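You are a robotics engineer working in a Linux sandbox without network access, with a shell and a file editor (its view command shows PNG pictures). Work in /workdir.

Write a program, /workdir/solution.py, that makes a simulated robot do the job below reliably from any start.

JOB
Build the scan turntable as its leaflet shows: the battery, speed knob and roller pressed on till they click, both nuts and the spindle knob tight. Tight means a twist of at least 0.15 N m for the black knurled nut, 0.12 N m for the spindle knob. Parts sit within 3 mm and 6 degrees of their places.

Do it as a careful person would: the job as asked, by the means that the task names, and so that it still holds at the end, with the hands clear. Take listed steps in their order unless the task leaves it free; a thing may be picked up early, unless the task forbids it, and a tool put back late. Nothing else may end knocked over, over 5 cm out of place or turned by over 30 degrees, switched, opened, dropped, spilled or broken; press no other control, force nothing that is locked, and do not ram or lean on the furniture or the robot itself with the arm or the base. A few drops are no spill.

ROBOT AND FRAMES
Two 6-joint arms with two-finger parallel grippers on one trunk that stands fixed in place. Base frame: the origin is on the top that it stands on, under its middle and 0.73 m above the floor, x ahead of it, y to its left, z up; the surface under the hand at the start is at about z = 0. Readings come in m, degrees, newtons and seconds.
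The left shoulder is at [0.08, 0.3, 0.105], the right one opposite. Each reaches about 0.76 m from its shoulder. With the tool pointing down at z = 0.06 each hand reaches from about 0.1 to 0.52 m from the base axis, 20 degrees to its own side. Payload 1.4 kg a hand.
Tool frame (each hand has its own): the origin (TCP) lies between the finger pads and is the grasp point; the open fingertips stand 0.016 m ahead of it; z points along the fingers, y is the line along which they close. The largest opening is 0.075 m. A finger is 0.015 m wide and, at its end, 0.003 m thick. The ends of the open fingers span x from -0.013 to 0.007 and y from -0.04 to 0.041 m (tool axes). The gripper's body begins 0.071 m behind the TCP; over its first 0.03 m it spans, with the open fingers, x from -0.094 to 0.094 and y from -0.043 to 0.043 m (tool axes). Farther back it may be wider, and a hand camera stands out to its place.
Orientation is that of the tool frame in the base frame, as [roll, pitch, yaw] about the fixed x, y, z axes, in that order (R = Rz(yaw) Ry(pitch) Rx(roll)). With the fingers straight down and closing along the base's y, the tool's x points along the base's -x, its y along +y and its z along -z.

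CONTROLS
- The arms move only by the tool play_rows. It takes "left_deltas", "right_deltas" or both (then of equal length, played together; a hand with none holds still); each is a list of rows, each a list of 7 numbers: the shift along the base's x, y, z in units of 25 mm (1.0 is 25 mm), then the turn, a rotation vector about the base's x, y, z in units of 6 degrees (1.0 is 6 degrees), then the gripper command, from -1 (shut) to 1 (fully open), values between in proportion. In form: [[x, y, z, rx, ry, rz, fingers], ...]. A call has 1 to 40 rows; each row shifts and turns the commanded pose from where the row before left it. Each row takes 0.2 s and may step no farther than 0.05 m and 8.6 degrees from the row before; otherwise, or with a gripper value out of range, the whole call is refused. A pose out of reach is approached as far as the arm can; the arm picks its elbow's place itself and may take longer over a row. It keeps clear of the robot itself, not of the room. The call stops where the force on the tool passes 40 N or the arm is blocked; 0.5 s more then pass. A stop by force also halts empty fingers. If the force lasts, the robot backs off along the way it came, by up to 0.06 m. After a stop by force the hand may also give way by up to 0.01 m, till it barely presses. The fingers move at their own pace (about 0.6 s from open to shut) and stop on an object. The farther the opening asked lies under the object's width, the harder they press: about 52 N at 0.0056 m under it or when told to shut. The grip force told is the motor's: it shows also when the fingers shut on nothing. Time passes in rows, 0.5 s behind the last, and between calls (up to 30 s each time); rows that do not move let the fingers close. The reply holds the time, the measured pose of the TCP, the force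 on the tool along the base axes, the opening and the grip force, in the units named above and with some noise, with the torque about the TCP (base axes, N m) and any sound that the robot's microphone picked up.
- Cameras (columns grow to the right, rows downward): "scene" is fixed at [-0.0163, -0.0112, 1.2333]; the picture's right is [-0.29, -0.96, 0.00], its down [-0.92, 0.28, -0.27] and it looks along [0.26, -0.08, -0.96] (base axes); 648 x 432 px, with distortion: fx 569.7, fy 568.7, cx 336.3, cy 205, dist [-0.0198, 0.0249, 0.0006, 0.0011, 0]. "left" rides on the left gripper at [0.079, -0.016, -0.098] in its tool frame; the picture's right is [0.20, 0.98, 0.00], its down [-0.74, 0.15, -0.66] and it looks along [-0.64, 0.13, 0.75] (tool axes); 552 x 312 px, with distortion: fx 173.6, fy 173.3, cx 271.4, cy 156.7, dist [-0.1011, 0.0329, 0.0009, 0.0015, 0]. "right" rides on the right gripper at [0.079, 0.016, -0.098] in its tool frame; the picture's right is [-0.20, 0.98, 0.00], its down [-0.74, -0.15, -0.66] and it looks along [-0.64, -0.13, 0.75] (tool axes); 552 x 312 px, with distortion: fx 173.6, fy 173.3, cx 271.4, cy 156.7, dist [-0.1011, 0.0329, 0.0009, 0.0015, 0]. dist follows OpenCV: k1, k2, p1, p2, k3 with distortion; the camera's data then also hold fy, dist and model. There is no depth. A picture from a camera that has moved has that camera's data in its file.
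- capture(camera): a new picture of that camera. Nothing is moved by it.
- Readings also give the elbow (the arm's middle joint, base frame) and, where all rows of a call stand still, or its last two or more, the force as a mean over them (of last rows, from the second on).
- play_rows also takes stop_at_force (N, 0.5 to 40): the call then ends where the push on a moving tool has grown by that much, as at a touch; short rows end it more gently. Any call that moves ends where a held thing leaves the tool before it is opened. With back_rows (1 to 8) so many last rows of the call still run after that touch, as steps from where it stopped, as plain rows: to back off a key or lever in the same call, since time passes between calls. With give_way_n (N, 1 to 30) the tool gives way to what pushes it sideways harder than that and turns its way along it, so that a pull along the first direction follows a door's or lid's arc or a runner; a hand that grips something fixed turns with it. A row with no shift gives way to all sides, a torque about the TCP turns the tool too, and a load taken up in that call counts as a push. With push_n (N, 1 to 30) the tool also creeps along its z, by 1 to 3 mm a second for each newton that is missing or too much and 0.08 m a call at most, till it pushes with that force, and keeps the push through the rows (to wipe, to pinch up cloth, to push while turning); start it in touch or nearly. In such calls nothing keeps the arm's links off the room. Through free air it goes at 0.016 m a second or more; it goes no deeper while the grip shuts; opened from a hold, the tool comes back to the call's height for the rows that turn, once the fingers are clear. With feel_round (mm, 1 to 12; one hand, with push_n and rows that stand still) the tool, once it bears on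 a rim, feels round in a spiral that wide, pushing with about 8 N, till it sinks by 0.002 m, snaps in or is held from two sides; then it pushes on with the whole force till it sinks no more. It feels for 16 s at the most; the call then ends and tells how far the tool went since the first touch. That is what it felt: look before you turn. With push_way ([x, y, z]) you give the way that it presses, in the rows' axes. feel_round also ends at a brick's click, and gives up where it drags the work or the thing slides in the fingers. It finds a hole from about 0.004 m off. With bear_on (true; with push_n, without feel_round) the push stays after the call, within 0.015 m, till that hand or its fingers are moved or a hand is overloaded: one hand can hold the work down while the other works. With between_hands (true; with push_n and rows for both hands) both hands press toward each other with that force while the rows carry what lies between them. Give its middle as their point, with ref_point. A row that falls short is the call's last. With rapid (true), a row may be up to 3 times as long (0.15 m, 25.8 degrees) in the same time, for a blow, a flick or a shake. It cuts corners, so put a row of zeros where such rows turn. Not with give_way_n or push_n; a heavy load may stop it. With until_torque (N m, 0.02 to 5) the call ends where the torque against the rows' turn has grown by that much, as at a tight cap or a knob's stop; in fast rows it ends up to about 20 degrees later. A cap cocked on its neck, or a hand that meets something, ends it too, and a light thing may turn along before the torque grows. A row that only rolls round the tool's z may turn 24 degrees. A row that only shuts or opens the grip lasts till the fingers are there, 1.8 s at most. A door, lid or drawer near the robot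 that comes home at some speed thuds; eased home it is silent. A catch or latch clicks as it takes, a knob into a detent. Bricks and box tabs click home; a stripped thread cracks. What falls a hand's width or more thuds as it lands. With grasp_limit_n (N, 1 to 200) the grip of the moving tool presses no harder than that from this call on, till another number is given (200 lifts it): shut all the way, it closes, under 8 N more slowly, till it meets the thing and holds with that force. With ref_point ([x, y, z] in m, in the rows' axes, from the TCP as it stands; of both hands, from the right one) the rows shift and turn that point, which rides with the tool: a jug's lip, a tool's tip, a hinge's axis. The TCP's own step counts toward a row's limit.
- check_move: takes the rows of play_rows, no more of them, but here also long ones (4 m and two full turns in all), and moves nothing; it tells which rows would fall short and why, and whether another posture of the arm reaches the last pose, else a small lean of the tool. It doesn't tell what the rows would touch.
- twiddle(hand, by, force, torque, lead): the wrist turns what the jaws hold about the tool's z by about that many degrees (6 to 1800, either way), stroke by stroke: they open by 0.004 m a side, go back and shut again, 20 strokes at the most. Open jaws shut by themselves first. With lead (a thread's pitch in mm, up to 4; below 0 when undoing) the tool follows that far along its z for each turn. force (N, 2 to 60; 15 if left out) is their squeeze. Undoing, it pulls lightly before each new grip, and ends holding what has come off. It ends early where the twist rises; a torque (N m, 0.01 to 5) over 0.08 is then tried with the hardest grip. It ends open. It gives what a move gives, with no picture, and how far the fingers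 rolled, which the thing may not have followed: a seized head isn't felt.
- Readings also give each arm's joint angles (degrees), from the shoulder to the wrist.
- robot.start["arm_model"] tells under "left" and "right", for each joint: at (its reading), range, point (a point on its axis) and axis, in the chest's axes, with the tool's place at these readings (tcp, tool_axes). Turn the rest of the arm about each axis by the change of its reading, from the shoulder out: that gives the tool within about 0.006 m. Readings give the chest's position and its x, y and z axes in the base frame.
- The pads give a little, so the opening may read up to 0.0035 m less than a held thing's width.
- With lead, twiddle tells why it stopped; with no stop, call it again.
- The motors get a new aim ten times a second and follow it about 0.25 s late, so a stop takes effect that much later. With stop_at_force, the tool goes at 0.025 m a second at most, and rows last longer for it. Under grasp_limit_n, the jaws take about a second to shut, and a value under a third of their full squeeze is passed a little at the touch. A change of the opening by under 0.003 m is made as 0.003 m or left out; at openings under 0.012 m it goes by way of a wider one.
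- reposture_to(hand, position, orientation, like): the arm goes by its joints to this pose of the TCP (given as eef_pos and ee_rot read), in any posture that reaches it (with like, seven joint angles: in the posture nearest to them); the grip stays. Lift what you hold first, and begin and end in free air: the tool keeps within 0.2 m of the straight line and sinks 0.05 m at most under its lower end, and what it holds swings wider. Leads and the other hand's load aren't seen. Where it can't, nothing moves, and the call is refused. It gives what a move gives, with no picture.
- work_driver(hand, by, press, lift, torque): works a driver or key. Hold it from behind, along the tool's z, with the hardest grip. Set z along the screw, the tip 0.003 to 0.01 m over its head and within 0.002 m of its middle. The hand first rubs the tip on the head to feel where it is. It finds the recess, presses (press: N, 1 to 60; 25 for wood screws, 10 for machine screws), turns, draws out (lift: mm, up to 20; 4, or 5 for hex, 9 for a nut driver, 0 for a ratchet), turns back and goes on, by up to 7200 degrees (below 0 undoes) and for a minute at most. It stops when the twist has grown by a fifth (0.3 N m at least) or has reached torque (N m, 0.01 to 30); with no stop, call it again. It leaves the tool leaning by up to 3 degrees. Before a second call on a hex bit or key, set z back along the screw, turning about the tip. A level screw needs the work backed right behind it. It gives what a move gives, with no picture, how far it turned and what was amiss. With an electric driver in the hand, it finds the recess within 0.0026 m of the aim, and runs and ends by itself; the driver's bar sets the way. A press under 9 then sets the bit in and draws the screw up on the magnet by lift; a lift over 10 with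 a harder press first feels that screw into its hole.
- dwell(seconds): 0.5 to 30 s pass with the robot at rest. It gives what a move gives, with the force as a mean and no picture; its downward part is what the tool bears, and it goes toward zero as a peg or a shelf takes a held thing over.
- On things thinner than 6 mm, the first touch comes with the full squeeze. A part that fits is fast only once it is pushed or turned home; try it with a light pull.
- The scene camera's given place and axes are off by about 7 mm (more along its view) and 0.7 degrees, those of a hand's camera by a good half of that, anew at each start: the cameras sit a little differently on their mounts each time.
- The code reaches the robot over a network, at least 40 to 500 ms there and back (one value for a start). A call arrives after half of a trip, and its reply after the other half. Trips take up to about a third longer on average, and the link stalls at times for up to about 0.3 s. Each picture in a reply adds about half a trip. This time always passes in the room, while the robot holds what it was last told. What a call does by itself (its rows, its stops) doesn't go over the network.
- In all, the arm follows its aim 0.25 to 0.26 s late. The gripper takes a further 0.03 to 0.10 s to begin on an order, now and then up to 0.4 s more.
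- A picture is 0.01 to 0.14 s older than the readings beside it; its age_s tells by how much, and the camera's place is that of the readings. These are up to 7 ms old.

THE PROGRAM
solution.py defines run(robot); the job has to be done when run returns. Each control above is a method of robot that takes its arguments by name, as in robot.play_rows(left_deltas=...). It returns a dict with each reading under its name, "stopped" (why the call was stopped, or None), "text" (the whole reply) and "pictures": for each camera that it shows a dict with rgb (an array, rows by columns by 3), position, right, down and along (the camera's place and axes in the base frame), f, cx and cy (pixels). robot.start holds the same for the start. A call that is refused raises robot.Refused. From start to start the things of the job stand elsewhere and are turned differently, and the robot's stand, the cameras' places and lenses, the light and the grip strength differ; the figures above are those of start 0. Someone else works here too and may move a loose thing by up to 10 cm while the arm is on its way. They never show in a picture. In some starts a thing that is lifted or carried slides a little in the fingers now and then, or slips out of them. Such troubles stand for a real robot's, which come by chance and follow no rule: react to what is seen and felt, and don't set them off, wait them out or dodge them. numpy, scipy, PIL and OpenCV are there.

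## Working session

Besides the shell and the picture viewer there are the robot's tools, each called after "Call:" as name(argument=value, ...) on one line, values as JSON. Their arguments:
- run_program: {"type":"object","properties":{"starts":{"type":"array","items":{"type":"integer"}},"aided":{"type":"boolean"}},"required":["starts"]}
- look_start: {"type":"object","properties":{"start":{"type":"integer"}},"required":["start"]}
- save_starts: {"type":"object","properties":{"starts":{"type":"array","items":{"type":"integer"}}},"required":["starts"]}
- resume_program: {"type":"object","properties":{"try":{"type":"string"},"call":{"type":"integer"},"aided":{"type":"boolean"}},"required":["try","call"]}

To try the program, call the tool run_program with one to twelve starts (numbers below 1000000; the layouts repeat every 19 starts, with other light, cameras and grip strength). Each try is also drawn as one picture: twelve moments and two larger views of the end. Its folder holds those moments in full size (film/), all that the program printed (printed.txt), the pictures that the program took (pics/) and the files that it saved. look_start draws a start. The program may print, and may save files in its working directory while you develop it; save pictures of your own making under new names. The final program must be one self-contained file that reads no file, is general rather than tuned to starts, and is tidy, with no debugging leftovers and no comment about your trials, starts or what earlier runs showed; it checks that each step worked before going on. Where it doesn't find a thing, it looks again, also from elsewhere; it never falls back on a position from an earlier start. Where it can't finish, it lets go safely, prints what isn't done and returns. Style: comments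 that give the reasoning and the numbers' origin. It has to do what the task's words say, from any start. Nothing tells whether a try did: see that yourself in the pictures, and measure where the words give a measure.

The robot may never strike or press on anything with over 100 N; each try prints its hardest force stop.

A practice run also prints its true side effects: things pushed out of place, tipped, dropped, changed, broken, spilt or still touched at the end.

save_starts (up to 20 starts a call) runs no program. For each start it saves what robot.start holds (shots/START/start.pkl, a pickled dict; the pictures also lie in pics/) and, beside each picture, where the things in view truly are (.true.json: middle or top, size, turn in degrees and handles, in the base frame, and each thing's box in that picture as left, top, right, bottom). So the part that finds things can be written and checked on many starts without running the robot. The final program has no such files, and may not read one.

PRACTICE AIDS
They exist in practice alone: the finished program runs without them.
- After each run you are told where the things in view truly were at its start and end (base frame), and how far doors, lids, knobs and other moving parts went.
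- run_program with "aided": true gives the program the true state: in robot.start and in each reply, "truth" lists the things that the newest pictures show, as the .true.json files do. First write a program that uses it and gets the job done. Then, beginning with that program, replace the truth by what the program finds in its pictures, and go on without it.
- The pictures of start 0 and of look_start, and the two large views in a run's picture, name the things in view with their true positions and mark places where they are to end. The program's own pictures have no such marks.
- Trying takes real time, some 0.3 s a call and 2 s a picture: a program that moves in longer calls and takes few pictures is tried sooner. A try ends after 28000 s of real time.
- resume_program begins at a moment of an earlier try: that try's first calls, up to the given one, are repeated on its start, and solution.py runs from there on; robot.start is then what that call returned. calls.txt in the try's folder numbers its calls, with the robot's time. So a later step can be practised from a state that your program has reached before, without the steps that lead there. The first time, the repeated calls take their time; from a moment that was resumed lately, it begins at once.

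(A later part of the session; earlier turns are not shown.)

```bash
cd /workdir/dev; cat src/d_view.py src/e_kin.py
```

```text
# ---------------------------------------------------------------------------
# Pictures, and fitting a shape's edges to one.
# ---------------------------------------------------------------------------

def sample(image, pixels):
    """Interpolated values of an image at an array of (column, row)."""
    grid = pixels.reshape(-1, pixels.shape[-2], 2).astype(np.float32)
    out = cv2.remap(image, grid, None, cv2.INTER_CUBIC, borderMode=cv2.BORDER_REPLICATE)
    return out.reshape(pixels.shape[:-1] + image.shape[2:])


class View:
    """A picture with its camera.  `pose` is the best guess of where the camera truly was, and
    `blind` marks the pixels in which the robot is in the way."""

    def __init__(self, picture):
        self.rgb = np.asarray(picture['rgb'], np.float32)
        left, _, right = np.linalg.svd(np.array([picture[k] for k in ('right', 'down', 'along')], float).T)
        self.told = self.pose = pose(picture['position'], left @ right)
        self.focus = np.array([picture['f'], picture.get('fy', picture['f'])])
        self.centre = np.array([picture['cx'], picture['cy']])
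        self.dist = np.array(picture.get('dist', np.zeros(5)), float)
        self.size = np.array(self.rgb.shape[1::-1])
        self.blind = np.zeros(self.rgb.shape[:2], np.uint8)

    @property
    def eye(self):
        return self.pose[:3, 3]

    def to_pixels(self, local):
        """Pixels of points in the camera's frame (OpenCV's lens model)."""
        x, y = (local[..., i] / np.maximum(local[..., 2], MM) for i in (0, 1))
        k1, k2, p1, p2, k3 = self.dist
        r2 = np.minimum(x * x + y * y, 4)  # Beyond the picture's corners the polynomial means nothing.
        gain = 1 + r2 * (k1 + r2 * (k2 + r2 * k3))
        bent = [x * gain + 2 * p1 * x * y + p2 * (r2 + 2 * x * x), y * gain + p1 * (r2 + 2 * y * y) + 2 * p2 * x * y]
        return np.stack(bent, -1) * self.focus + self.centre

    def project(self, points):
        return self.to_pixels((points - self.eye) @ self.pose[:3, :3])

    def on_plane(self, pixels, z=0.0):
        """Where the pixels' sight lines meet a level plane (far away, if they don't)."""
        pixels = np.asarray(pixels, float)
        matrix = np.array([[self.focus[0], 0, self.centre[0]], [0, self.focus[1], self.centre[1]], [0, 0, 1]])
        flat = cv2.undistortPointsIter(pixels.reshape(-1, 1, 2), matrix, self.dist, None, None, (3, 20, 1e-6))
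        rays = np.c_[flat[:, 0], np.ones(len(flat))] @ self.pose[:3, :3].T
        points = self.eye + rays * ((z - self.eye[2]) / np.minimum(rays[:, 2:], -1e-3))
        return points.reshape(pixels.shape[:-1] + (3,))

    def shows(self, pixels, border=3):
        inside = ((pixels >= border) & (pixels < self.size - 1 - border)).all(-1)
        whole = np.clip(pixels + 0.5, 0, self.size - 1).astype(int)
        return inside & (self.blind[whole[..., 1], whole[..., 0]] == 0)

    def blank(self, points, margin):
        """Marks the convex hull of these points, widened by `margin` pixels, as blind."""
        local = (points - self.eye) @ self.pose[:3, :3]
        pixels = self.to_pixels(local[local[:, 2] > 10 * MM])
        if len(pixels) > 2:
            hull = cv2.convexHull(np.clip(pixels, -5000, 5000).round().astype(np.int32))
            cv2.fillConvexPoly(self.blind, hull, 1)
            cv2.polylines(self.blind, [hull], True, 1, 2 * margin)

    def edge_marks(self, shape, place, others=()):
        """The shape's edge points that show here: world points, their pixels, the edges' normals
        in the picture (pointing outward where the edge has a sign), and the signs."""
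        rows = shape.edges(carry(inverse(place), self.eye[None])[0])
        points, ways = carry(place, rows[:, :3]), rows[:, 3:6] @ place[:3, :3].T
        pixels = self.project(points)
        seen = self.shows(pixels)
        for other in others:
            back = inverse(other.pose)
            seen[seen] = ~other.shape.hides(carry(back, points[seen]), carry(back, self.eye[None])[0])
        points, pixels, ways = points[seen], pixels[seen], ways[seen]
        along = unit(self.project(points + 0.1 * MM * ways) - pixels)
        return points, pixels, along[:, ::-1] * [-1, 1], rows[seen, 6]

    def edge_profiles(self, pixels, normals, signs, reach):
        """Strength of the colour step across each mark, at offsets of up to `reach` pixels, and
        the local brightness, against which a step is weighed."""
        offsets = np.arange(-reach - 1, reach + 1.1, 0.5)
        line = pixels[:, None] + offsets[:, None] * normals[:, None]
        along = (normals[:, ::-1] * [-1, 1])[:, None]
        colours = sum(sample(self.rgb, line + k * along) for k in (-1, 0, 1)) / 3
        step = (colours[:, 4:] - colours[:, :-4]) / 2
        strength = np.where(signs[:, None] == 0, np.sqrt((step * step).mean(2)),
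                            np.maximum(signs[:, None] * step.mean(2), 0))
        return offsets[2:-2], strength, colours[:, 2:-2].mean(2) + 40

    def nearest_edges(self, pixels, normals, signs, reach):
        """For each mark the offset of the likeliest edge, and a weight from 0 to 1 for its clarity."""
        offsets, strength, level = self.edge_profiles(pixels, normals, signs, reach)
        before, here, after = strength[:, :-2], strength[:, 1:-1], strength[:, 2:]
        contrast = np.where((here >= before) & (here > after), here / level[:, 1:-1], 0)
        best = np.argmax(np.sqrt(contrast) * np.exp(-(offsets[1:-1] / reach) ** 2), 1)
        before, here, after, contrast = (a[np.arange(len(best)), best] for a in (before, here, after, contrast))
        vertex = 0.5 * (before - after) / np.minimum(before - 2 * here + after, -1e-6)
        # The grain of the pictures alone gives contrasts of about 0.015.
        return offsets[best + 1] + 0.5 * np.clip(vertex, -1, 1), np.clip((contrast - 0.015) / 0.05, 0, 1)

    def pixel_rates(self, points, normals):
        """Pixels that each mark moves along its normal for a metre of shift in x, y and z."""
        moved = self.project(points + 0.01 * MM * np.eye(3)[:, None]) - self.project(points)
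        return (moved * normals).sum(2).T / (0.01 * MM)


class Fit:
    """Pose of a shape as one view shows it.  `doubt` is the covariance of the guess (of a step
    about the shape's origin).  Gives `pose`, `info` (inverse covariance from the picture alone),
    `count` (edge points in view) and `match` (the share of them that lie on an edge)."""

    def __init__(self, view, shape, guess, doubt, others=(), reaches=(4, 3, 2, 2), start=None):
        self.pose, self.doubt = guess if start is None else start, doubt
        self.info, self.count, self.match = np.zeros((6, 6)), 0, 0.0
        prior = np.linalg.inv(doubt)
        for reach in reaches:
            points, pixels, normals, signs = view.edge_marks(shape, self.pose, others)
            self.count = len(points)
            if self.count < 10:
                self.match = 0.0
                return
            offsets, clarity = view.nearest_edges(pixels, normals, signs, reach)
            rates = view.pixel_rates(points, normals)
            rates = np.c_[rates, np.cross(points - self.pose[:3, 3], rates)]
            # Neighbouring marks share their errors: all together count like 60 of 0.35 pixels each.
            worth = clarity * np.where(signs == 0, 0.6, 1) / (0.35 ** 2 * max(2, self.count / 60))
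            away, step = gap(self.pose, guess), np.zeros(6)
            for scale in reach * np.array([1, 0.5, 0.33, 0.25, 0.25]):
                weights = worth / (1 + ((offsets - rates @ step) / scale) ** 2)
                self.info = rates.T @ (weights[:, None] * rates)
                step = np.linalg.solve(self.info + prior, rates.T @ (weights * offsets) - prior @ away)
            self.pose = nudged(self.pose, step)
            self.match = np.mean(np.minimum(2 * clarity, 1) * (np.abs(offsets - rates @ step) < 0.9))
        self.doubt = np.linalg.inv(self.info + prior)


def edge_scores(view, shape, guess, places, others=(), blur=1.0):
    """How well the shape's edges lie on the picture's, for each of a stack of poses near a guess."""
    points, _, normals, signs = view.edge_marks(shape, guess, others)
    if len(points) < 10:
        return np.zeros(len(places))
    soft = np.log(cv2.GaussianBlur(view.rgb, (0, 0), blur) + 40)
    slopes = [cv2.Sobel(soft, -1, 1 - k, k) * (view.blind == 0)[..., None].astype(np.float32) / 8 for k in (0, 1)]
    keep = slice(None, None, 1 + len(points) // 400)
    points, normals, signs = carry(inverse(guess), points[keep]), normals[keep].astype(np.float32), signs[keep]
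    scores = []
    for batch in np.array_split(places, 1 + len(places) // 500):
        pixels = view.project(carry(batch, points)).astype(np.float32)
        step = sum(cv2.remap(slopes[k], pixels, None, cv2.INTER_LINEAR) * normals[:, k, None] for k in (0, 1))
        value = np.where(signs == 0, 0.6 * np.sqrt((step * step).mean(2)), signs * step.mean(2))
        scores.append(np.clip(value * (1 + blur) / 0.12, -0.5, 1).mean(1))
    return np.concatenate(scores)


def search_fit(view, shape, guess, doubt, others=()):
    """A Fit from a guess that may be many pixels off: poses are drawn at random from the doubt,
    and then again more narrowly around the best of them."""
    random = np.random.default_rng(0)
    draw = lambda count: random.multivariate_normal(np.zeros(6), doubt, count)
    rough = view.project(nudged(guess, draw(50))[:, :3, 3]).std(0).max()
    steps, width = 1.2 * draw(int(np.clip(12 * rough ** 2, 300, 5000))), min(0.5, 3 / rough)
    for blur, kept in (1.8, 24), (1.4, 12), (1.0, 3):
        steps = steps[np.argsort(-edge_scores(view, shape, guess, nudged(guess, steps), others, blur))[:kept]]
        if kept > 3:
            steps, width = np.vstack([steps, steps.repeat(40, 0) + width * draw(40 * kept)]), width * 0.6
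    return max((Fit(view, shape, guess, doubt, others, start=nudged(guess, step)) for step in steps),
               key=lambda fit: fit.match)


# ---------------------------------------------------------------------------
# An arm's geometry.
# ---------------------------------------------------------------------------

JOINTS = [0, 1, 3, 4, 5, 6]  # The readings' third joint is a fixed dummy.
TOOL_DOWN = np.diag([-1.0, 1.0, -1.0])


class Linkage:
    """Joint angles to tool pose and back.  The arm swings about an upright axis, pitches about
    three parallel ones, and ends in two wrist axes that cross, so there is a closed form."""

    def __init__(self, model, chest):
        self.stand, self.zero = np.eye(4), np.radians(model['at'])[JOINTS]
        self.low, self.high = np.radians(model['range'])[JOINTS].T
        self.points = np.array(model['point'])[JOINTS] + chest
        self.axes = unit(np.array(model['axis'])[JOINTS])
        left, _, right = np.linalg.svd(np.array(model['tool_axes']).T)
        self.tool = pose(np.add(model['tcp'], chest), left @ right)
        # Restate it all for the posture in which the arm points ahead and the tool straight down.
        square = self.zero * [0, 1, 1, 1, 0, 0] + [0, 0, 0, 0, np.pi / 2, 0]
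        pointing = self.forward(square)[:3, 2]
        square[3] += np.arctan2(pointing[0], -pointing[2])
        self.tool, self.points, axes = self.frames(square)
        self.zero, self.axes = square, np.round(axes)
        self.points[:, 1] = self.points[0, 1]
        self.points[4] = self.points[5] = [*self.points[5, :2], self.points[4, 2]]

    def amended(self, offsets, stand, longer):
        """The same arm with offsets in its joints, standing elsewhere, and with its tool shifted."""
        out = copy.copy(self)
        out.zero, out.stand, out.tool = self.zero - offsets, stand, self.tool @ pose(longer)
        return out

    def frames(self, q):
        """The tool's pose, and a point on and the direction of each joint's axis."""
        spins = turn((q - self.zero)[..., None] * self.axes)
        t, points, axes = self.stand, [], []
        for i, (point, axis) in enumerate(zip(self.points, self.axes)):
            t = t @ pose(point - spins[..., i, :, :] @ point, spins[..., i, :, :])
            points.append(carry(t, point[None])[..., 0, :])
            axes.append(t[..., :3, :3] @ axis)
        return t @ self.tool, np.stack(points, -2), np.stack(axes, -2)

    def forward(self, q):
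        return self.frames(q)[0]

    def jacobian(self, q, point=None):
        """Step of the tool (about the TCP or a given point) for each joint's turn."""
        tool, points, axes = self.frames(q)
        point = tool[..., None, :3, 3] if point is None else point
        return np.swapaxes(np.concatenate([np.cross(axes, point - points), axes], -1), -1, -2)

    def inverse(self, tool):
        """Joint angles with the elbow up; not a number where the arm is too short."""
        motion = inverse(self.stand) @ tool @ inverse(self.tool)
        wrist = carry(motion, self.points[4:5])[..., 0, :] - self.points[0] * [1, 1, 0]
        swing = np.arctan2(wrist[..., 1], wrist[..., 0])
        rest = about(2, -swing) @ motion[..., :3, :3]  # = Ry(pitch) Rx(tip) Rz(roll)
        pitch = np.arctan2(rest[..., 0, 2], rest[..., 2, 2])
        tip = -np.arcsin(np.clip(rest[..., 1, 2], -1, 1))
        roll = np.arctan2(rest[..., 1, 0], rest[..., 1, 1])
        # In the arm's plane a point is x - iz, so that a pitch multiplies it by exp(i pitch).
        shoulder, elbow, fist, cross = (p[0] - 1j * p[2] for p in self.points[1:5])
        upper, fore = elbow - shoulder, fist - elbow
        goal = (self.points[0, 0] + length(wrist[..., :2]) - 1j * wrist[..., 2]
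                - (cross - fist) * np.exp(1j * pitch) - shoulder)
        cosine = (np.abs(goal) ** 2 - abs(upper) ** 2 - abs(fore) ** 2) / (2 * abs(upper) * abs(fore))
        bend = np.arccos(np.where(np.abs(cosine) < 1, cosine, np.nan)) - np.angle(fore / upper)
        with np.errstate(invalid='ignore'):
            lift = np.angle(goal / (upper + fore * np.exp(1j * bend)))
        turns = np.stack([swing, lift, bend, pitch - lift - bend, tip, roll], -1)
        return self.zero + turns * self.axes.sum(1)

    def room(self, q):
        """Angle to the nearest end of a joint's range."""
        return np.nan_to_num(np.minimum(q - self.low, self.high - q).min(-1), nan=-1)


# A finger's cross-sections in the tool frame, from its tip back, as measured in the hand camera's
# pictures (mm): z; far and near x; inner and outer y, counted from the gripping face.
FINGER = np.array([[14, -3.5, 6.8, 0, 2.7], [9, -8.6, 7.6, 0.1, 3.2], [-3, -19.3, 7.6, 0.3, 5.2],
                   [-16, -29.1, 8.4, 0.6, 7.2], [-37, -46.8, 9, 1.6, 15.4], [-57, -57, 8.8, 1.8, 23.6],
                   [-87, -62, 9, 2, 26]]) * MM


def finger_corners(side, opening):
    """Corners of the sections of the finger on the -y or +y side."""
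    return np.array([[[x, side * (opening / 2 + y), s[0]] for x in s[1:3] for y in s[3:5]] for s in FINGER])


class FingerOutline:
    """The dark fingers' outline as their own camera sees it; it can be fitted like a shape."""

    def __init__(self, opening):
        self.rows = []
        for side in -1, 1:
            corners = finger_corners(side, opening)
            line = np.vstack([corners[5::-1, 3], corners[:1, 2], corners[:5, 0]])
            self.rows += [line_edge(a, b, side, 2 * MM) for a, b in zip(line, line[1:])]

    def edges(self, eye):
        return np.vstack(self.rows)


def block(*ranges):
    """Corners of a box, from its ranges of x, y and z in mm."""
    return np.array(list(itertools.product(*ranges))) * MM


def hand_pieces(opening):
    """Convex pieces of the gripper, as points in the tool frame."""
    pieces = [block((-94, 14), (-48, 48), (-101, -66)), block((-80, -8), (-36, 36), (-200, -101))]
    for side in (-1, 1):
        corners = finger_corners(side, opening)
        pieces += [corners[i:i + 2].reshape(-1, 3) for i in range(len(corners) - 1)]
    return pieces


def finger_balls(opening):
    """Balls (x, y, z, radius in the tool frame) that fill the fingers, from the tips back."""
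    balls = []
    for z in np.array([14.7, 11, 7, 2, -3, -9, -15, -22, -30, -39, -49, -60, -74]) * MM:
        far, near, inner, outer = (np.interp(-z, -FINGER[:, 0], column) for column in FINGER.T[1:])
        radius = max(outer - inner, 2.6 * MM) / 2
        for x in np.linspace(far + radius, near - radius, 5):
            balls += [[x, side * (opening / 2 + inner + radius), z, radius] for side in (-1, 1)]
    return np.array(balls)


def body_balls(camera):
    """The same for the gripper's body, the wrist, and the camera on its stalk."""
    balls = [[x, y, -84, 19] for x in np.linspace(-76, -4, 5) for y in (-30, -10, 10, 30)]
    balls += [[-44, 0, z, 38] for z in (-125, -160)] + [[x, 0, -108, 13] for x in (25, 45)]
    return np.vstack([np.array(balls) * MM, [*(camera + np.array([4, 0, -5]) * MM), 21 * MM]])


class Terrain:
    """Heights of what stands on the table, for telling how far points are from all of it."""
    CELL = 2 * MM
    CORNER, CELLS = np.array([-0.2, -0.9]), np.array([550, 900])
    RANGES = np.array([0, 1, 2, 3, 4, 6, 8, 11, 14, 18, 23, 29, 36, 46])  # In cells.

    def __init__(self, pieces):
        """Each convex piece counts as solid from its highest point down."""
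        heights = np.zeros(self.CELLS, np.float32)
        for piece in sorted(pieces, key=lambda points: points[:, 2].max()):
            cv2.fillConvexPoly(heights, cv2.convexHull(self.cells(piece)[:, ::-1].copy()), float(piece[:, 2].max()))
        layers = [heights]
        for step in np.diff(self.RANGES):
            layers.append(cv2.dilate(layers[-1], cv2.getStructuringElement(cv2.MORPH_ELLIPSE, (2 * step + 1,) * 2)))
        self.highest = np.stack(layers, -1)  # The highest top within each range.
        self.beside = (np.r_[0, (self.RANGES[1:] + self.RANGES[:-1]) / 2] * self.CELL).astype(np.float32)

    def cells(self, points):
        return np.clip((points[..., :2] - self.CORNER) / self.CELL + 0.5, 0, self.CELLS - 1).astype(np.int32)

    def distance(self, points):
        """Distance of each point from the nearest thing or the table, up to 82 mm."""
        cells = self.cells(points)
        over = np.maximum(points[..., 2:].astype(np.float32) - self.highest[cells[..., 0], cells[..., 1]], 0)
        return np.minimum(np.sqrt((over * over + self.beside ** 2).min(-1)), self.beside[-1])
```

```bash
cd /workdir/dev; cat src/f_arm.py src/g_calib.py; cat build.py rec.py mock.py aid.py lib.py
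```

```text
# ---------------------------------------------------------------------------
# Driving an arm.
# ---------------------------------------------------------------------------

WIDEST = 0.075
# Friction keeps each joint this far behind its command (measured by reversing small steps).
SLACK = np.radians([0.25, 0.6, 0.5, 0.55, 0.43, 0.38])


class Arm:
    """Joint angles are those that the motors read.  `motors` turns them into the poses in which the
    robot reads and is commanded, `link` into true poses, as calibration has found them."""

    def __init__(self, robot, side):
        self.robot, self.side = robot, side
        self.link = self.motors = Linkage(robot.start['arm_model'][side], np.array(robot.start['chest position']))
        self.read(robot.start)
        self.mount = self.told_mount = inverse(self.tool) @ View(robot.start['pictures'][side]).told
        self.aim = self.joints   # The command, which the rows only ever shift.
        self.goal = self.joints  # What the joints should read by now.
        self.lag = np.zeros(6)   # The way in which each joint last moved.
        self.bias = np.zeros(6)  # What it takes beyond the slack to bring the joints to their goal.
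        self.span = WIDEST       # The opening that is asked for.

    def read(self, reply):
        value = lambda name: np.array(reply[f'{self.side}_{name}'], float)
        self.joints = np.radians(value('joint angles'))[JOINTS]
        self.sharpen(pose(value('eef_pos'), Rotation.from_euler('xyz', value('ee_rot'), degrees=True).as_matrix()))
        self.force, self.torque = value('wrist_force'), value('ft_torque')
        self.opening, self.squeeze = float(value('opening')), float(value('grip_force'))
        self.reply = reply

    def sharpen(self, told):
        """The joint angles are rounded more coarsely than the tool's pose."""
        finer = self.motors.inverse(told)
        if np.all(np.abs(finer - self.joints) < 2 * DEG):
            self.joints = finer

    @property
    def tool(self):
        return self.link.forward(self.joints)

    def reaches(self, joints, margin=3 * DEG):
        return self.link.room(joints) > margin

    def drive(self, aims, pace=1.0, **options):
        """Commands these motor angles in turn.  `pace` is the share of the longest row that is used."""
        course = [self.aim]
        for aim in aims:
            ends = self.motors.forward(np.linspace(course[-1], aim, 9))
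            steps = gap(ends[1:], ends[:-1])
            count = 8 * max(length(steps[:, :3]).max() / 0.046, length(steps[:, 3:]).max() / (8.2 * DEG)) / pace
            course += list(np.linspace(course[-1], aim, max(1, int(np.ceil(count))) + 1)[1:])
        poses = self.motors.forward(np.array(course))
        steps = gap(poses[1:], poses[:-1]) / np.repeat([0.025, 6 * DEG], 3)
        rows = np.c_[steps, np.full(len(steps), 2 * self.span / WIDEST - 1)].tolist()
        for first in range(0, len(rows), 40):
            self.read(self.robot.play_rows(**{f'{self.side}_deltas': rows[first:first + 40]}, **options))
            if self.reply['stopped'] or 'out of reach' in self.reply['text']:
                # The robot then takes its command back to where the arm stands.
                self.aim = self.goal = self.joints
                self.lag = np.zeros(6)
                return False
        self.aim = course[-1]
        return True

    def follow(self, path, pace=1.0, **options):
        """Moves through these joint angles, commanding each joint ahead by its slack."""
        aims = []
        for goal in np.atleast_2d(path):
            self.lag = np.where(np.abs(goal - self.goal) > 0.06 * DEG, np.sign(goal - self.goal), self.lag)
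            self.goal = goal
            aims.append(goal + self.bias + SLACK * self.lag)
        return self.drive(aims, pace, **options)

    def look(self):
        """A picture from the hand, with the fingers masked."""
        view = View(self.robot.capture(camera=self.side)['pictures'][self.side])
        self.sharpen(view.told @ inverse(self.told_mount))
        view.arm, view.joints, view.pose = self, self.joints, self.tool @ self.mount
        for piece in hand_pieces(self.opening):
            view.blank(carry(self.tool, piece), 3)
        return view

    def balls(self, joints, opening, load=None):
        """Middles and radii of balls that fill the hand, what it holds, and the arm's links."""
        tool, points, _ = self.link.frames(joints)
        hand = [finger_balls(opening), body_balls(self.mount[:3, 3])]
        hand = np.vstack(hand + ([] if load is None else [np.c_[load, np.zeros(len(load))]]))
        shares = [(1, 0.7)] + [(2, share) for share in np.linspace(0, 1, 6)] + [(3, 1)]
        links = np.stack([points[..., i, :] * (1 - s) + points[..., i + 1, :] * s for i, s in shares], -2)
        return np.concatenate([carry(tool, hand[:, :3]), links], -2), np.r_[hand[:, 3], [0.04] * len(shares)]

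    def clearances(self, terrain, joints, opening, load=None):
        """How far each ball is from the terrain, for each of a stack of postures."""
        middles, radii = self.balls(joints, opening, load)
        return terrain.distance(middles) - radii

    def lifted(self, joints, height):
        """The posture with the TCP straight above at this height; the tool leans outward if it has to."""
        tool = self.link.forward(joints)
        if tool[2, 3] >= height:
            return joints
        outward = -self.link.frames(joints)[2][1]
        tools = pose([*tool[:2, 3], height], turn(np.radians(np.arange(0, 76, 3))[:, None] * outward) @ tool[:3, :3])
        options = self.link.inverse(tools)
        options = options[self.reaches(options, 1 * DEG)]
        return options[0] if len(options) else joints

    def route(self, terrain, goal, opening, load=None, margin=0.02):
        """Joint angles of a clear way to a goal: straight, or else up, across and down, as low as will do.
        Near its ends a way may be as tight as they are.  Gives the way and how much room it lacks."""
        best = None
        for height in -1, 0.06, 0.1, 0.14, 0.18, 0.22, 0.27:
            sides = []
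            for end in self.goal, goal:
                low = self.link.forward(end)[2, 3]
                sides.append([end] + [self.lifted(end, z) for z in np.arange(height, low + 0.005, -0.03)[::-1]])
            way = np.array(sides[0] + sides[1][::-1])
            fine = np.vstack([np.linspace(a, b, 2 + int(np.abs(b - a).max() / (1.5 * DEG))) for a, b in zip(way, way[1:])])
            clear = self.clearances(terrain, fine, opening, load)
            points = self.link.forward(fine)[:, :3, 3]
            needed = np.min([clear[i] - 2 * MM + 0.3 * length(points - points[i])[:, None] for i in (0, -1)], 0)
            lack = (np.minimum(needed, margin) - clear).max()
            if best is None or lack < best[1] - MM:
                best = way[1:], lack
            if lack <= 0:
                break
        return best

    def vantages(self, terrain, target, distances, margin, slants=(20,), opening=WIDEST):
        """Clear postures in which the camera sees a point from these distances, `slants` degrees off
        the tool's z (at 39 the fingers are in the way).  Gives them and the cameras' poses."""
        grid = np.meshgrid(np.arange(0, 360, 15), np.arange(-20, 61, 10), (-20, 0, 20), slants, distances)
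        yaw, tilt, bank, slant, distance = (axis.ravel() for axis in grid)
        rotation = about(2, yaw * DEG) @ about(1, -tilt * DEG) @ about(0, bank * DEG) @ TOOL_DOWN
        sight = distance[:, None] * np.c_[-np.sin(slant * DEG), 0 * slant, np.cos(slant * DEG)] + self.mount[:3, 3]
        joints = self.link.inverse(pose(target - (rotation @ sight[..., None])[..., 0], rotation))
        joints = joints[self.reaches(joints, 6 * DEG)]
        if len(joints):
            joints = joints[self.clearances(terrain, joints, opening).min(1) > margin]
        return joints, self.link.forward(joints) @ self.mount if len(joints) else np.zeros((0, 4, 4))

    def line(self, tool, step=3 * MM):
        """Joint angles along a straight way of the tool from its last goal; None if it is out of reach."""
        start = self.link.forward(self.goal)
        way = gap(tool, start)
        count = 1 + int(max(length(way[:3]), 0.1 * length(way[3:])) / step)
        path = self.link.inverse(nudged(start, np.linspace(0, 1, count + 1)[1:, None] * way))
        return path if np.all(self.reaches(path, 0.5 * DEG)) else None

    def learn(self):
        """In free air, takes what the joints lack of their goal into the bias.  Each move scatters by
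        0.2 degrees in every joint, so misses of that size count only half."""
        miss = self.goal - self.joints
        self.bias = self.bias + miss - 0.5 * np.clip(miss, -0.4 * DEG, 0.4 * DEG)

    def settle(self, tool, point, within=1.0 * MM, tries=4):
        """Brings a point of the tool (given in its frame) to where it is at this pose of the tool."""
        goal = self.link.inverse(tool)
        for _ in range(tries):
            miss = gap(tool @ pose(point), self.tool @ pose(point))
            if length(miss[:2]) < within and abs(miss[2]) < within + MM and length(miss[3:]) < 1.2 * DEG:
                return True
            self.learn()
            self.lag = np.where(np.abs(goal - self.joints) > 0.12 * DEG, np.sign(goal - self.joints), 0.5 * self.lag)
            self.goal = goal
            if not self.follow(goal):
                break
        return False

    def set_fingers(self, span, **options):
        self.span = float(np.clip(span, 0, WIDEST))
        return self.drive([self.aim], **options)


# ---------------------------------------------------------------------------
# Calibration.  The readings are off by fixed joint offsets of some degrees, and the cameras by
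# their mounts.  Pictures of the fingers, and of the base from different postures, tell both.
# ---------------------------------------------------------------------------

# Expected sizes of an arm's errors: joint offsets (6), the TCP's shift at the start (3), the lean
# of the arm's stand (2), the tool's shift on the wrist (3), the camera's shift and turn (6).
ARM_ERRORS = np.r_[np.radians([0.7, 0.7, 0.8, 3.5, 3, 3]), np.array([4, 4, 8]) * MM, [0.5 * DEG] * 2,
                   np.array([1, 1, 3]) * MM, [4 * MM] * 3, [0.4 * DEG] * 3]
# What such a calibration leaves over (play and sag), as a step of the camera.
CAMERA_SCATTER = spread(0.5 * MM, 0.15 * DEG)
FINGER_SCATTER = spread(0.3 * MM, 0.4 * DEG)


class Calibration:
    """Unknowns: the errors of each arm, then x, y and yaw of the base, counted from a first guess.
    A sighting is of the base from some joint angles, or (with no angles) of the arm's own fingers."""

    def __init__(self, arms, base):
        self.arms, self.guess = list(arms), base
        self.scales = np.r_[np.tile(ARM_ERRORS, len(self.arms)), 0.01, 0.01, 2 * DEG]
        self.values, self.info = np.zeros(len(self.scales)), np.eye(len(self.scales))
        self.sightings = []

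    def amended(self, arm, values):
        """The arm's true linkage and camera mount."""
        errors = (values * self.scales)[..., self.arms.index(arm) * len(ARM_ERRORS):]
        offsets, shift, lean, longer, mount, _ = np.split(errors, [6, 9, 11, 14, 20], -1)
        # The offsets turn the tool by degrees, yet where it starts it is only mm off.
        stand = pose(shift - offsets @ arm.motors.jacobian(arm.motors.zero)[:3].T, turn(lean @ np.eye(2, 3)))
        return arm.motors.amended(offsets, stand, longer), nudged(arm.told_mount, mount)

    def base(self, values=None):
        x, y, yaw = np.moveaxis((self.values if values is None else values)[..., -3:] * self.scales[-3:], -1, 0)
        return standing(self.guess[0, 3] + x, self.guess[1, 3] + y, yaw_of(self.guess) + yaw)

    def expected(self, arm, joints):
        """What is sighted, in the camera's frame; how each unknown moves it there; and its scatter."""
        values = self.values + 1e-4 * np.eye(len(self.values) + 1, len(self.values), -1)
        link, mount = self.amended(arm, values)
        seen = inverse(mount) if joints is None else inverse(link.forward(joints) @ mount) @ self.base(values)
        far = lever(seen[0, :3, 3])
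        return seen[0], gap(seen[1:], seen[0]).T / 1e-4, FINGER_SCATTER if joints is None else far @ CAMERA_SCATTER @ far.T

    def gain(self, arm, joints):
        """How much a picture of the base from this posture would add to what is known."""
        _, rates, scatter = self.expected(arm, joints)
        return np.linalg.slogdet(self.info + rates.T @ np.linalg.solve(3 * scatter, rates))[1]

    def sight(self, view, shape, joints):
        """Fits a shape where this view should show it, working in the camera's frame."""
        view = copy.copy(view)
        view.pose, view.blind = np.eye(4), view.blind * (joints is not None)
        seen, rates, scatter = self.expected(view.arm, joints)
        return search_fit(view, shape, seen, rates @ np.linalg.solve(self.info, rates.T) + 4 * scatter)

    def add(self, arm, joints, fit):
        self.sightings.append((arm, joints, fit.pose, np.linalg.inv(fit.info + np.eye(6))))
        for _ in range(5):
            self.info, pull = np.eye(len(self.values)), -self.values
            for arm, joints, measured, doubt in self.sightings:
                seen, rates, scatter = self.expected(arm, joints)
                miss, weight = gap(measured, seen), np.linalg.inv(doubt + scatter)
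                weight /= 1 + min(miss @ weight @ miss / 25, 20)  # One that disagrees with the rest counts less.
                self.info, pull = self.info + rates.T @ weight @ rates, pull + rates.T @ weight @ miss
            self.values = self.values + np.linalg.solve(self.info, pull)
        for arm in self.arms:
            arm.link, arm.mount = self.amended(arm, self.values)

    def learn(self, view):
        """Takes in what a hand's picture shows of the fingers and the base; tells if it shows the base."""
        # A right fit has 0.7 to 0.95 of its marks on edges, a wrong one under 0.5.
        for shape, joints in (FingerOutline(view.arm.opening), None), (BASE, view.joints):
            fit = self.sight(view, shape, joints)
            if fit.match > 0.6:
                self.add(view.arm, joints, fit)
        return fit.match > 0.6
"""build.py [extra files...] [ck file] -> ../solution.py ; 'final' alone builds without the recorder"""
import sys,glob,base64,zlib,re
src=''.join(open(f).read() for f in sorted(glob.glob('/workdir/dev/src/*.py')))
if sys.argv[1:]!=['final']:
    ck=[f for f in sys.argv[1:] if f.endswith('.pkl')]
    src+=''.join('\n\n'+open('/workdir/dev/'+f).read() for f in sys.argv[1:] if f.endswith('.py'))+open('/workdir/dev/rec.py').read()
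    src+=''.join(a+'\n' for a in sys.argv[1:] if '=' in a)
    src+='STATE=%r\nBASECALL=%d\n'%((base64.b64encode(zlib.compress(open(ck[0],'rb').read())),int(re.findall(r'ck_(\d+)',ck[0])[0])) if ck else (None,0))
compile(src,'solution.py','exec'); open('/workdir/solution.py','w').write(src); print(len(src.splitlines()),'lines')


# ===== DEV ONLY =====
import pickle, time, traceback, base64, zlib
np.set_printoptions(precision=2,suppress=True,linewidth=200)
class Recorder:
    def __init__(s,robot): s._r=robot; s.start=robot.start; s.Refused=robot.Refused; s.log=[]; s.truth=robot.start.get('truth'); s.notes=[]; s.t=0
    def __getattr__(s,name):
        f=getattr(s._r,name)
        def call(**kw):
            t0=time.time()
            try: r=f(**kw)
            except s.Refused as e: s.log.append((name,kw,('refused',str(e)),0)); raise
            q=dict(r); q['pictures']={k:{a:b for a,b in v.items() if a!='rgb'} for k,v in (r.get('pictures') or {}).items()}
            s.log.append((name,kw,q,time.time()-t0)); s.truth=r.get('truth') or s.truth; s.t=r.get('time_s',s.t)
            return r
        return call
    def dump(s): pickle.dump(dict(start=s.start,log=s.log,notes=s.notes),open('rec.pkl','wb'))
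REC=None
def note(tag,**kw): REC.notes.append(dict(tag=tag,call=len(REC.log),**kw))
def say(*a): print('[%d %.0f]'%(len(REC.log),REC.t),*a)
_run=run
def run(robot):
    global REC
    REC=Recorder(robot); t0=time.time()
    try: _run(REC)
    except Exception: print(traceback.format_exc()[-1500:])
    finally: REC.dump(); print('wall %.0f calls %d sim %.0f'%(time.time()-t0,len(REC.log),REC.t))
import io
def _named(): return {id(v):k for k,v in globals().items() if isinstance(v,type) and v.__module__==Recorder.__module__ or isinstance(v,Shape) or type(v).__name__=='Step'}
def checkpoint(obj):
    names=_named()
    class P(pickle.Pickler):
        def persistent_id(s,o): return 'REC' if o is REC else names.get(id(o))
    f=io.BytesIO(); P(f,4).dump(obj); open('ck_%d.pkl'%(len(REC.log)+BASECALL),'wb').write(f.getvalue()); print('ck',len(REC.log)+BASECALL)
def restore():
    class U(pickle.Unpickler):
        def persistent_load(s,k): return globals()[k]
    return U(io.BytesIO(zlib.decompress(base64.b64decode(STATE)))).load()
"""kinematic stand-in, to catch crashes before a real run"""
import sys,pickle,json,numpy as np
sys.path.insert(0,'/workdir'); import importlib; S=importlib.import_module('solution')
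class Mock:
    Refused=ValueError
    def __init__(s,st):
        s.start=pickle.load(open(f'/workdir/shots/{st}/start.pkl','rb')); s.truth=json.load(open(f'/workdir/shots/{st}/pics/000_scene.true.json'))['things']; s.r=dict(s.start); s.start['truth']=s.truth
        s.k={d:S.Arm(s,d) for d in('left','right')}; s.T={d:a.tool for d,a in s.k.items()}
    def play_rows(s,**kw):
        for d in s.T:
            for row in kw.get(d+'_deltas',[]):
                st=np.array(row[:6])*np.repeat([.025,6*S.DEG],3); assert S.length(st[:3])<=.05 and S.length(st[3:])<=8.6*S.DEG,row
                s.T[d]=S.nudged(s.T[d],st); s.r[d+'_opening']=(row[6]+1)/2*.075
            T=s.T[d]; s.r[d+'_eef_pos']=T[:3,3]; s.r[d+'_ee_rot']=S.Rotation.from_matrix(T[:3,:3]).as_euler('xyz',degrees=True); s.r[d+'_joint angles']=np.insert(np.degrees(s.k[d].motors.inverse(T)),2,0)
        return dict(s.r,pictures={})
    def capture(s,camera):
        p=dict(s.start['pictures'][camera])
        if camera!='scene':
            C=s.T[camera]@s.k[camera].told_mount; p.update(position=C[:3,3],right=C[:3,0],down=C[:3,1],along=C[:3,2])
        return dict(pictures={camera:p},truth=s.truth)
if __name__=='__main__':
    import os; os.chdir('/tmp'); S.run(Mock(int(sys.argv[1])))
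def truth_pieces(truth,skip=()):
    out=[]
    for t in truth:
        if t['name'] in skip or t['name']=='turntable base': continue
        a,b,h=np.array(t['size'])*1000
        out.append(carry(standing(*t['centre'][:2],np.radians(t['yaw'])),block((-a/2,a/2),(-b/2,b/2),(0,t['foot_top_z'][1]*1000))))
    return out
def fixed_pieces(by):
    by=by*1000; out=[block((535+5*i,540+5*i),ys,(0,min(270,15+9*i))) for i in range(36) for ys in((by-230,by+230),(by+450,900))]+[block((700,900),(-900,900),(0,600)),block((-30,30),(-30,30),(0,1200)),block((-70,70),(-70,70),(0,30))]
    return out+[block((15,105),(y-45,y+45),(0,120)) for y in(-300,300)]
def parked(arm,swing=70):
    return np.radians([-swing,-10,75,80,90,0])
def go(arm,terrain,q,load=None,margin=0.02,pace=1.0):
    way,lack=arm.route(terrain,q,arm.span,load,margin)
    if lack>0.002: say('route lacks',round(lack*1000))
    if not arm.follow(way,pace): say('STOP',arm.reply['stopped'])
def aided_start(robot,sides=('left','right'),n=8):
    arms={s:Arm(robot,s) for s in('left','right')}
    for a in arms.values(): a.follow([a.lifted(a.joints,0.22),parked(a)])
    robot.capture(camera='scene'); truth=robot.truth
    b=[t for t in truth if t['name']=='turntable base'][0]
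    cal=Calibration(arms.values(),standing(*b['centre'][:2],np.radians(b['yaw'])))
    for s in sides:
        a=arms[s]; terrain=Terrain(fixed_pieces(b['centre'][1])+truth_pieces(truth)+Thing(BASE,cal.base()).pieces+[block((0,600),(-700,700),(0,55))])
        rng=np.random.default_rng(0)
        for i in range(n):
            Q,C=a.vantages(terrain,cal.base()[:3,3]+[0,0,0.02],(0.18,0.23,0.29) if i>1 else (0.25,0.29,0.33),0.03 if i<2 else 0.015)
            el=np.arcsin(unit(C[:,:3,3]-cal.base()[:3,3])[:,2]); Q=Q[el>30*DEG]; Q=Q[rng.permutation(len(Q))[:60]]
            q=max(Q,key=lambda q:cal.gain(a,q)); go(a,terrain,q); v=a.look(); seen=cal.expected(a,v.joints)[0]; ok=cal.learn(v)
            e=gap(v.pose@cal.sightings[-1][2],v.pose@seen); note('cal',ok=ok,e=e,q=q)
            if not ok: say(s,i,ok,e[:3]*1000,np.degrees(e[3:]))
        go(a,terrain,parked(a))
    say('base',cal.base()[:2,3]*1000,np.degrees(yaw_of(cal.base())),b['centre'],b['yaw'])
    note('calibrated',values=cal.values,info=cal.info,guess=cal.guess,truth=truth)
    return arms,cal,truth
def tool_at(p,yaw,tilt): return pose(p,about(2,np.radians(yaw))@about(1,-np.radians(tilt))@TOOL_DOWN)
import os; os.environ['OMP_NUM_THREADS']='1'; os.environ['OPENBLAS_NUM_THREADS']='1'
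import glob as _g, pickle, json, time, sys
for _f in sorted(_g.glob('/workdir/dev/src/*.py')): exec(compile(open(_f).read(),_f,'exec'))
from vw import load,mont,gam,zoom
np.set_printoptions(precision=2,suppress=True,linewidth=200)
def overlay(v,items,sc=3,pad=10,others=(),flip=True):
    im=cv2.resize(gam(v.rgb.astype(np.uint8)),None,fx=sc,fy=sc,interpolation=cv2.INTER_CUBIC); U=[]
    for (sh,pl),col in zip(items,itertools.cycle([(255,0,0),(0,255,255),(255,255,0)])):
        uv=v.edge_marks(sh,pl,others)[1]; U.append(uv)
        for u in uv: cv2.circle(im,tuple(((u+.5)*sc-.5).round().astype(int)),1,col,-1)
    uv=np.vstack(U)
    if len(uv) and pad is not None:
        lo=np.maximum((uv.min(0)-pad)*sc,0).astype(int); hi=((uv.max(0)+pad)*sc).astype(int); im=im[lo[1]:hi[1],lo[0]:hi[0]]
    return im[::-1,::-1] if flip else im
def rec(run):
    d=sorted(_g.glob(f'/workdir/runs/{run}*/rec.pkl'))[0]; R=pickle.load(open(d,'rb')); R['dir']=os.path.dirname(d); return R
def pic_of(R,call):
    """picture of the given call (1-based)"""
    name,kw,r,_=R['log'][call-1]; cam=kw['camera']; p=dict(r['pictures'][cam])
    files=sorted((f for f in _g.glob(R['dir']+'/pics/*_%s.png'%cam) if not os.path.basename(f).startswith('000')),key=lambda f:int(os.path.basename(f).split('_')[0]))
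    later=sum(l[0]=='capture' and l[1]['camera']==cam for l in R['log'][call:])
    p['rgb']=cv2.imread(files[-1-later])[:,:,::-1]; return p
```

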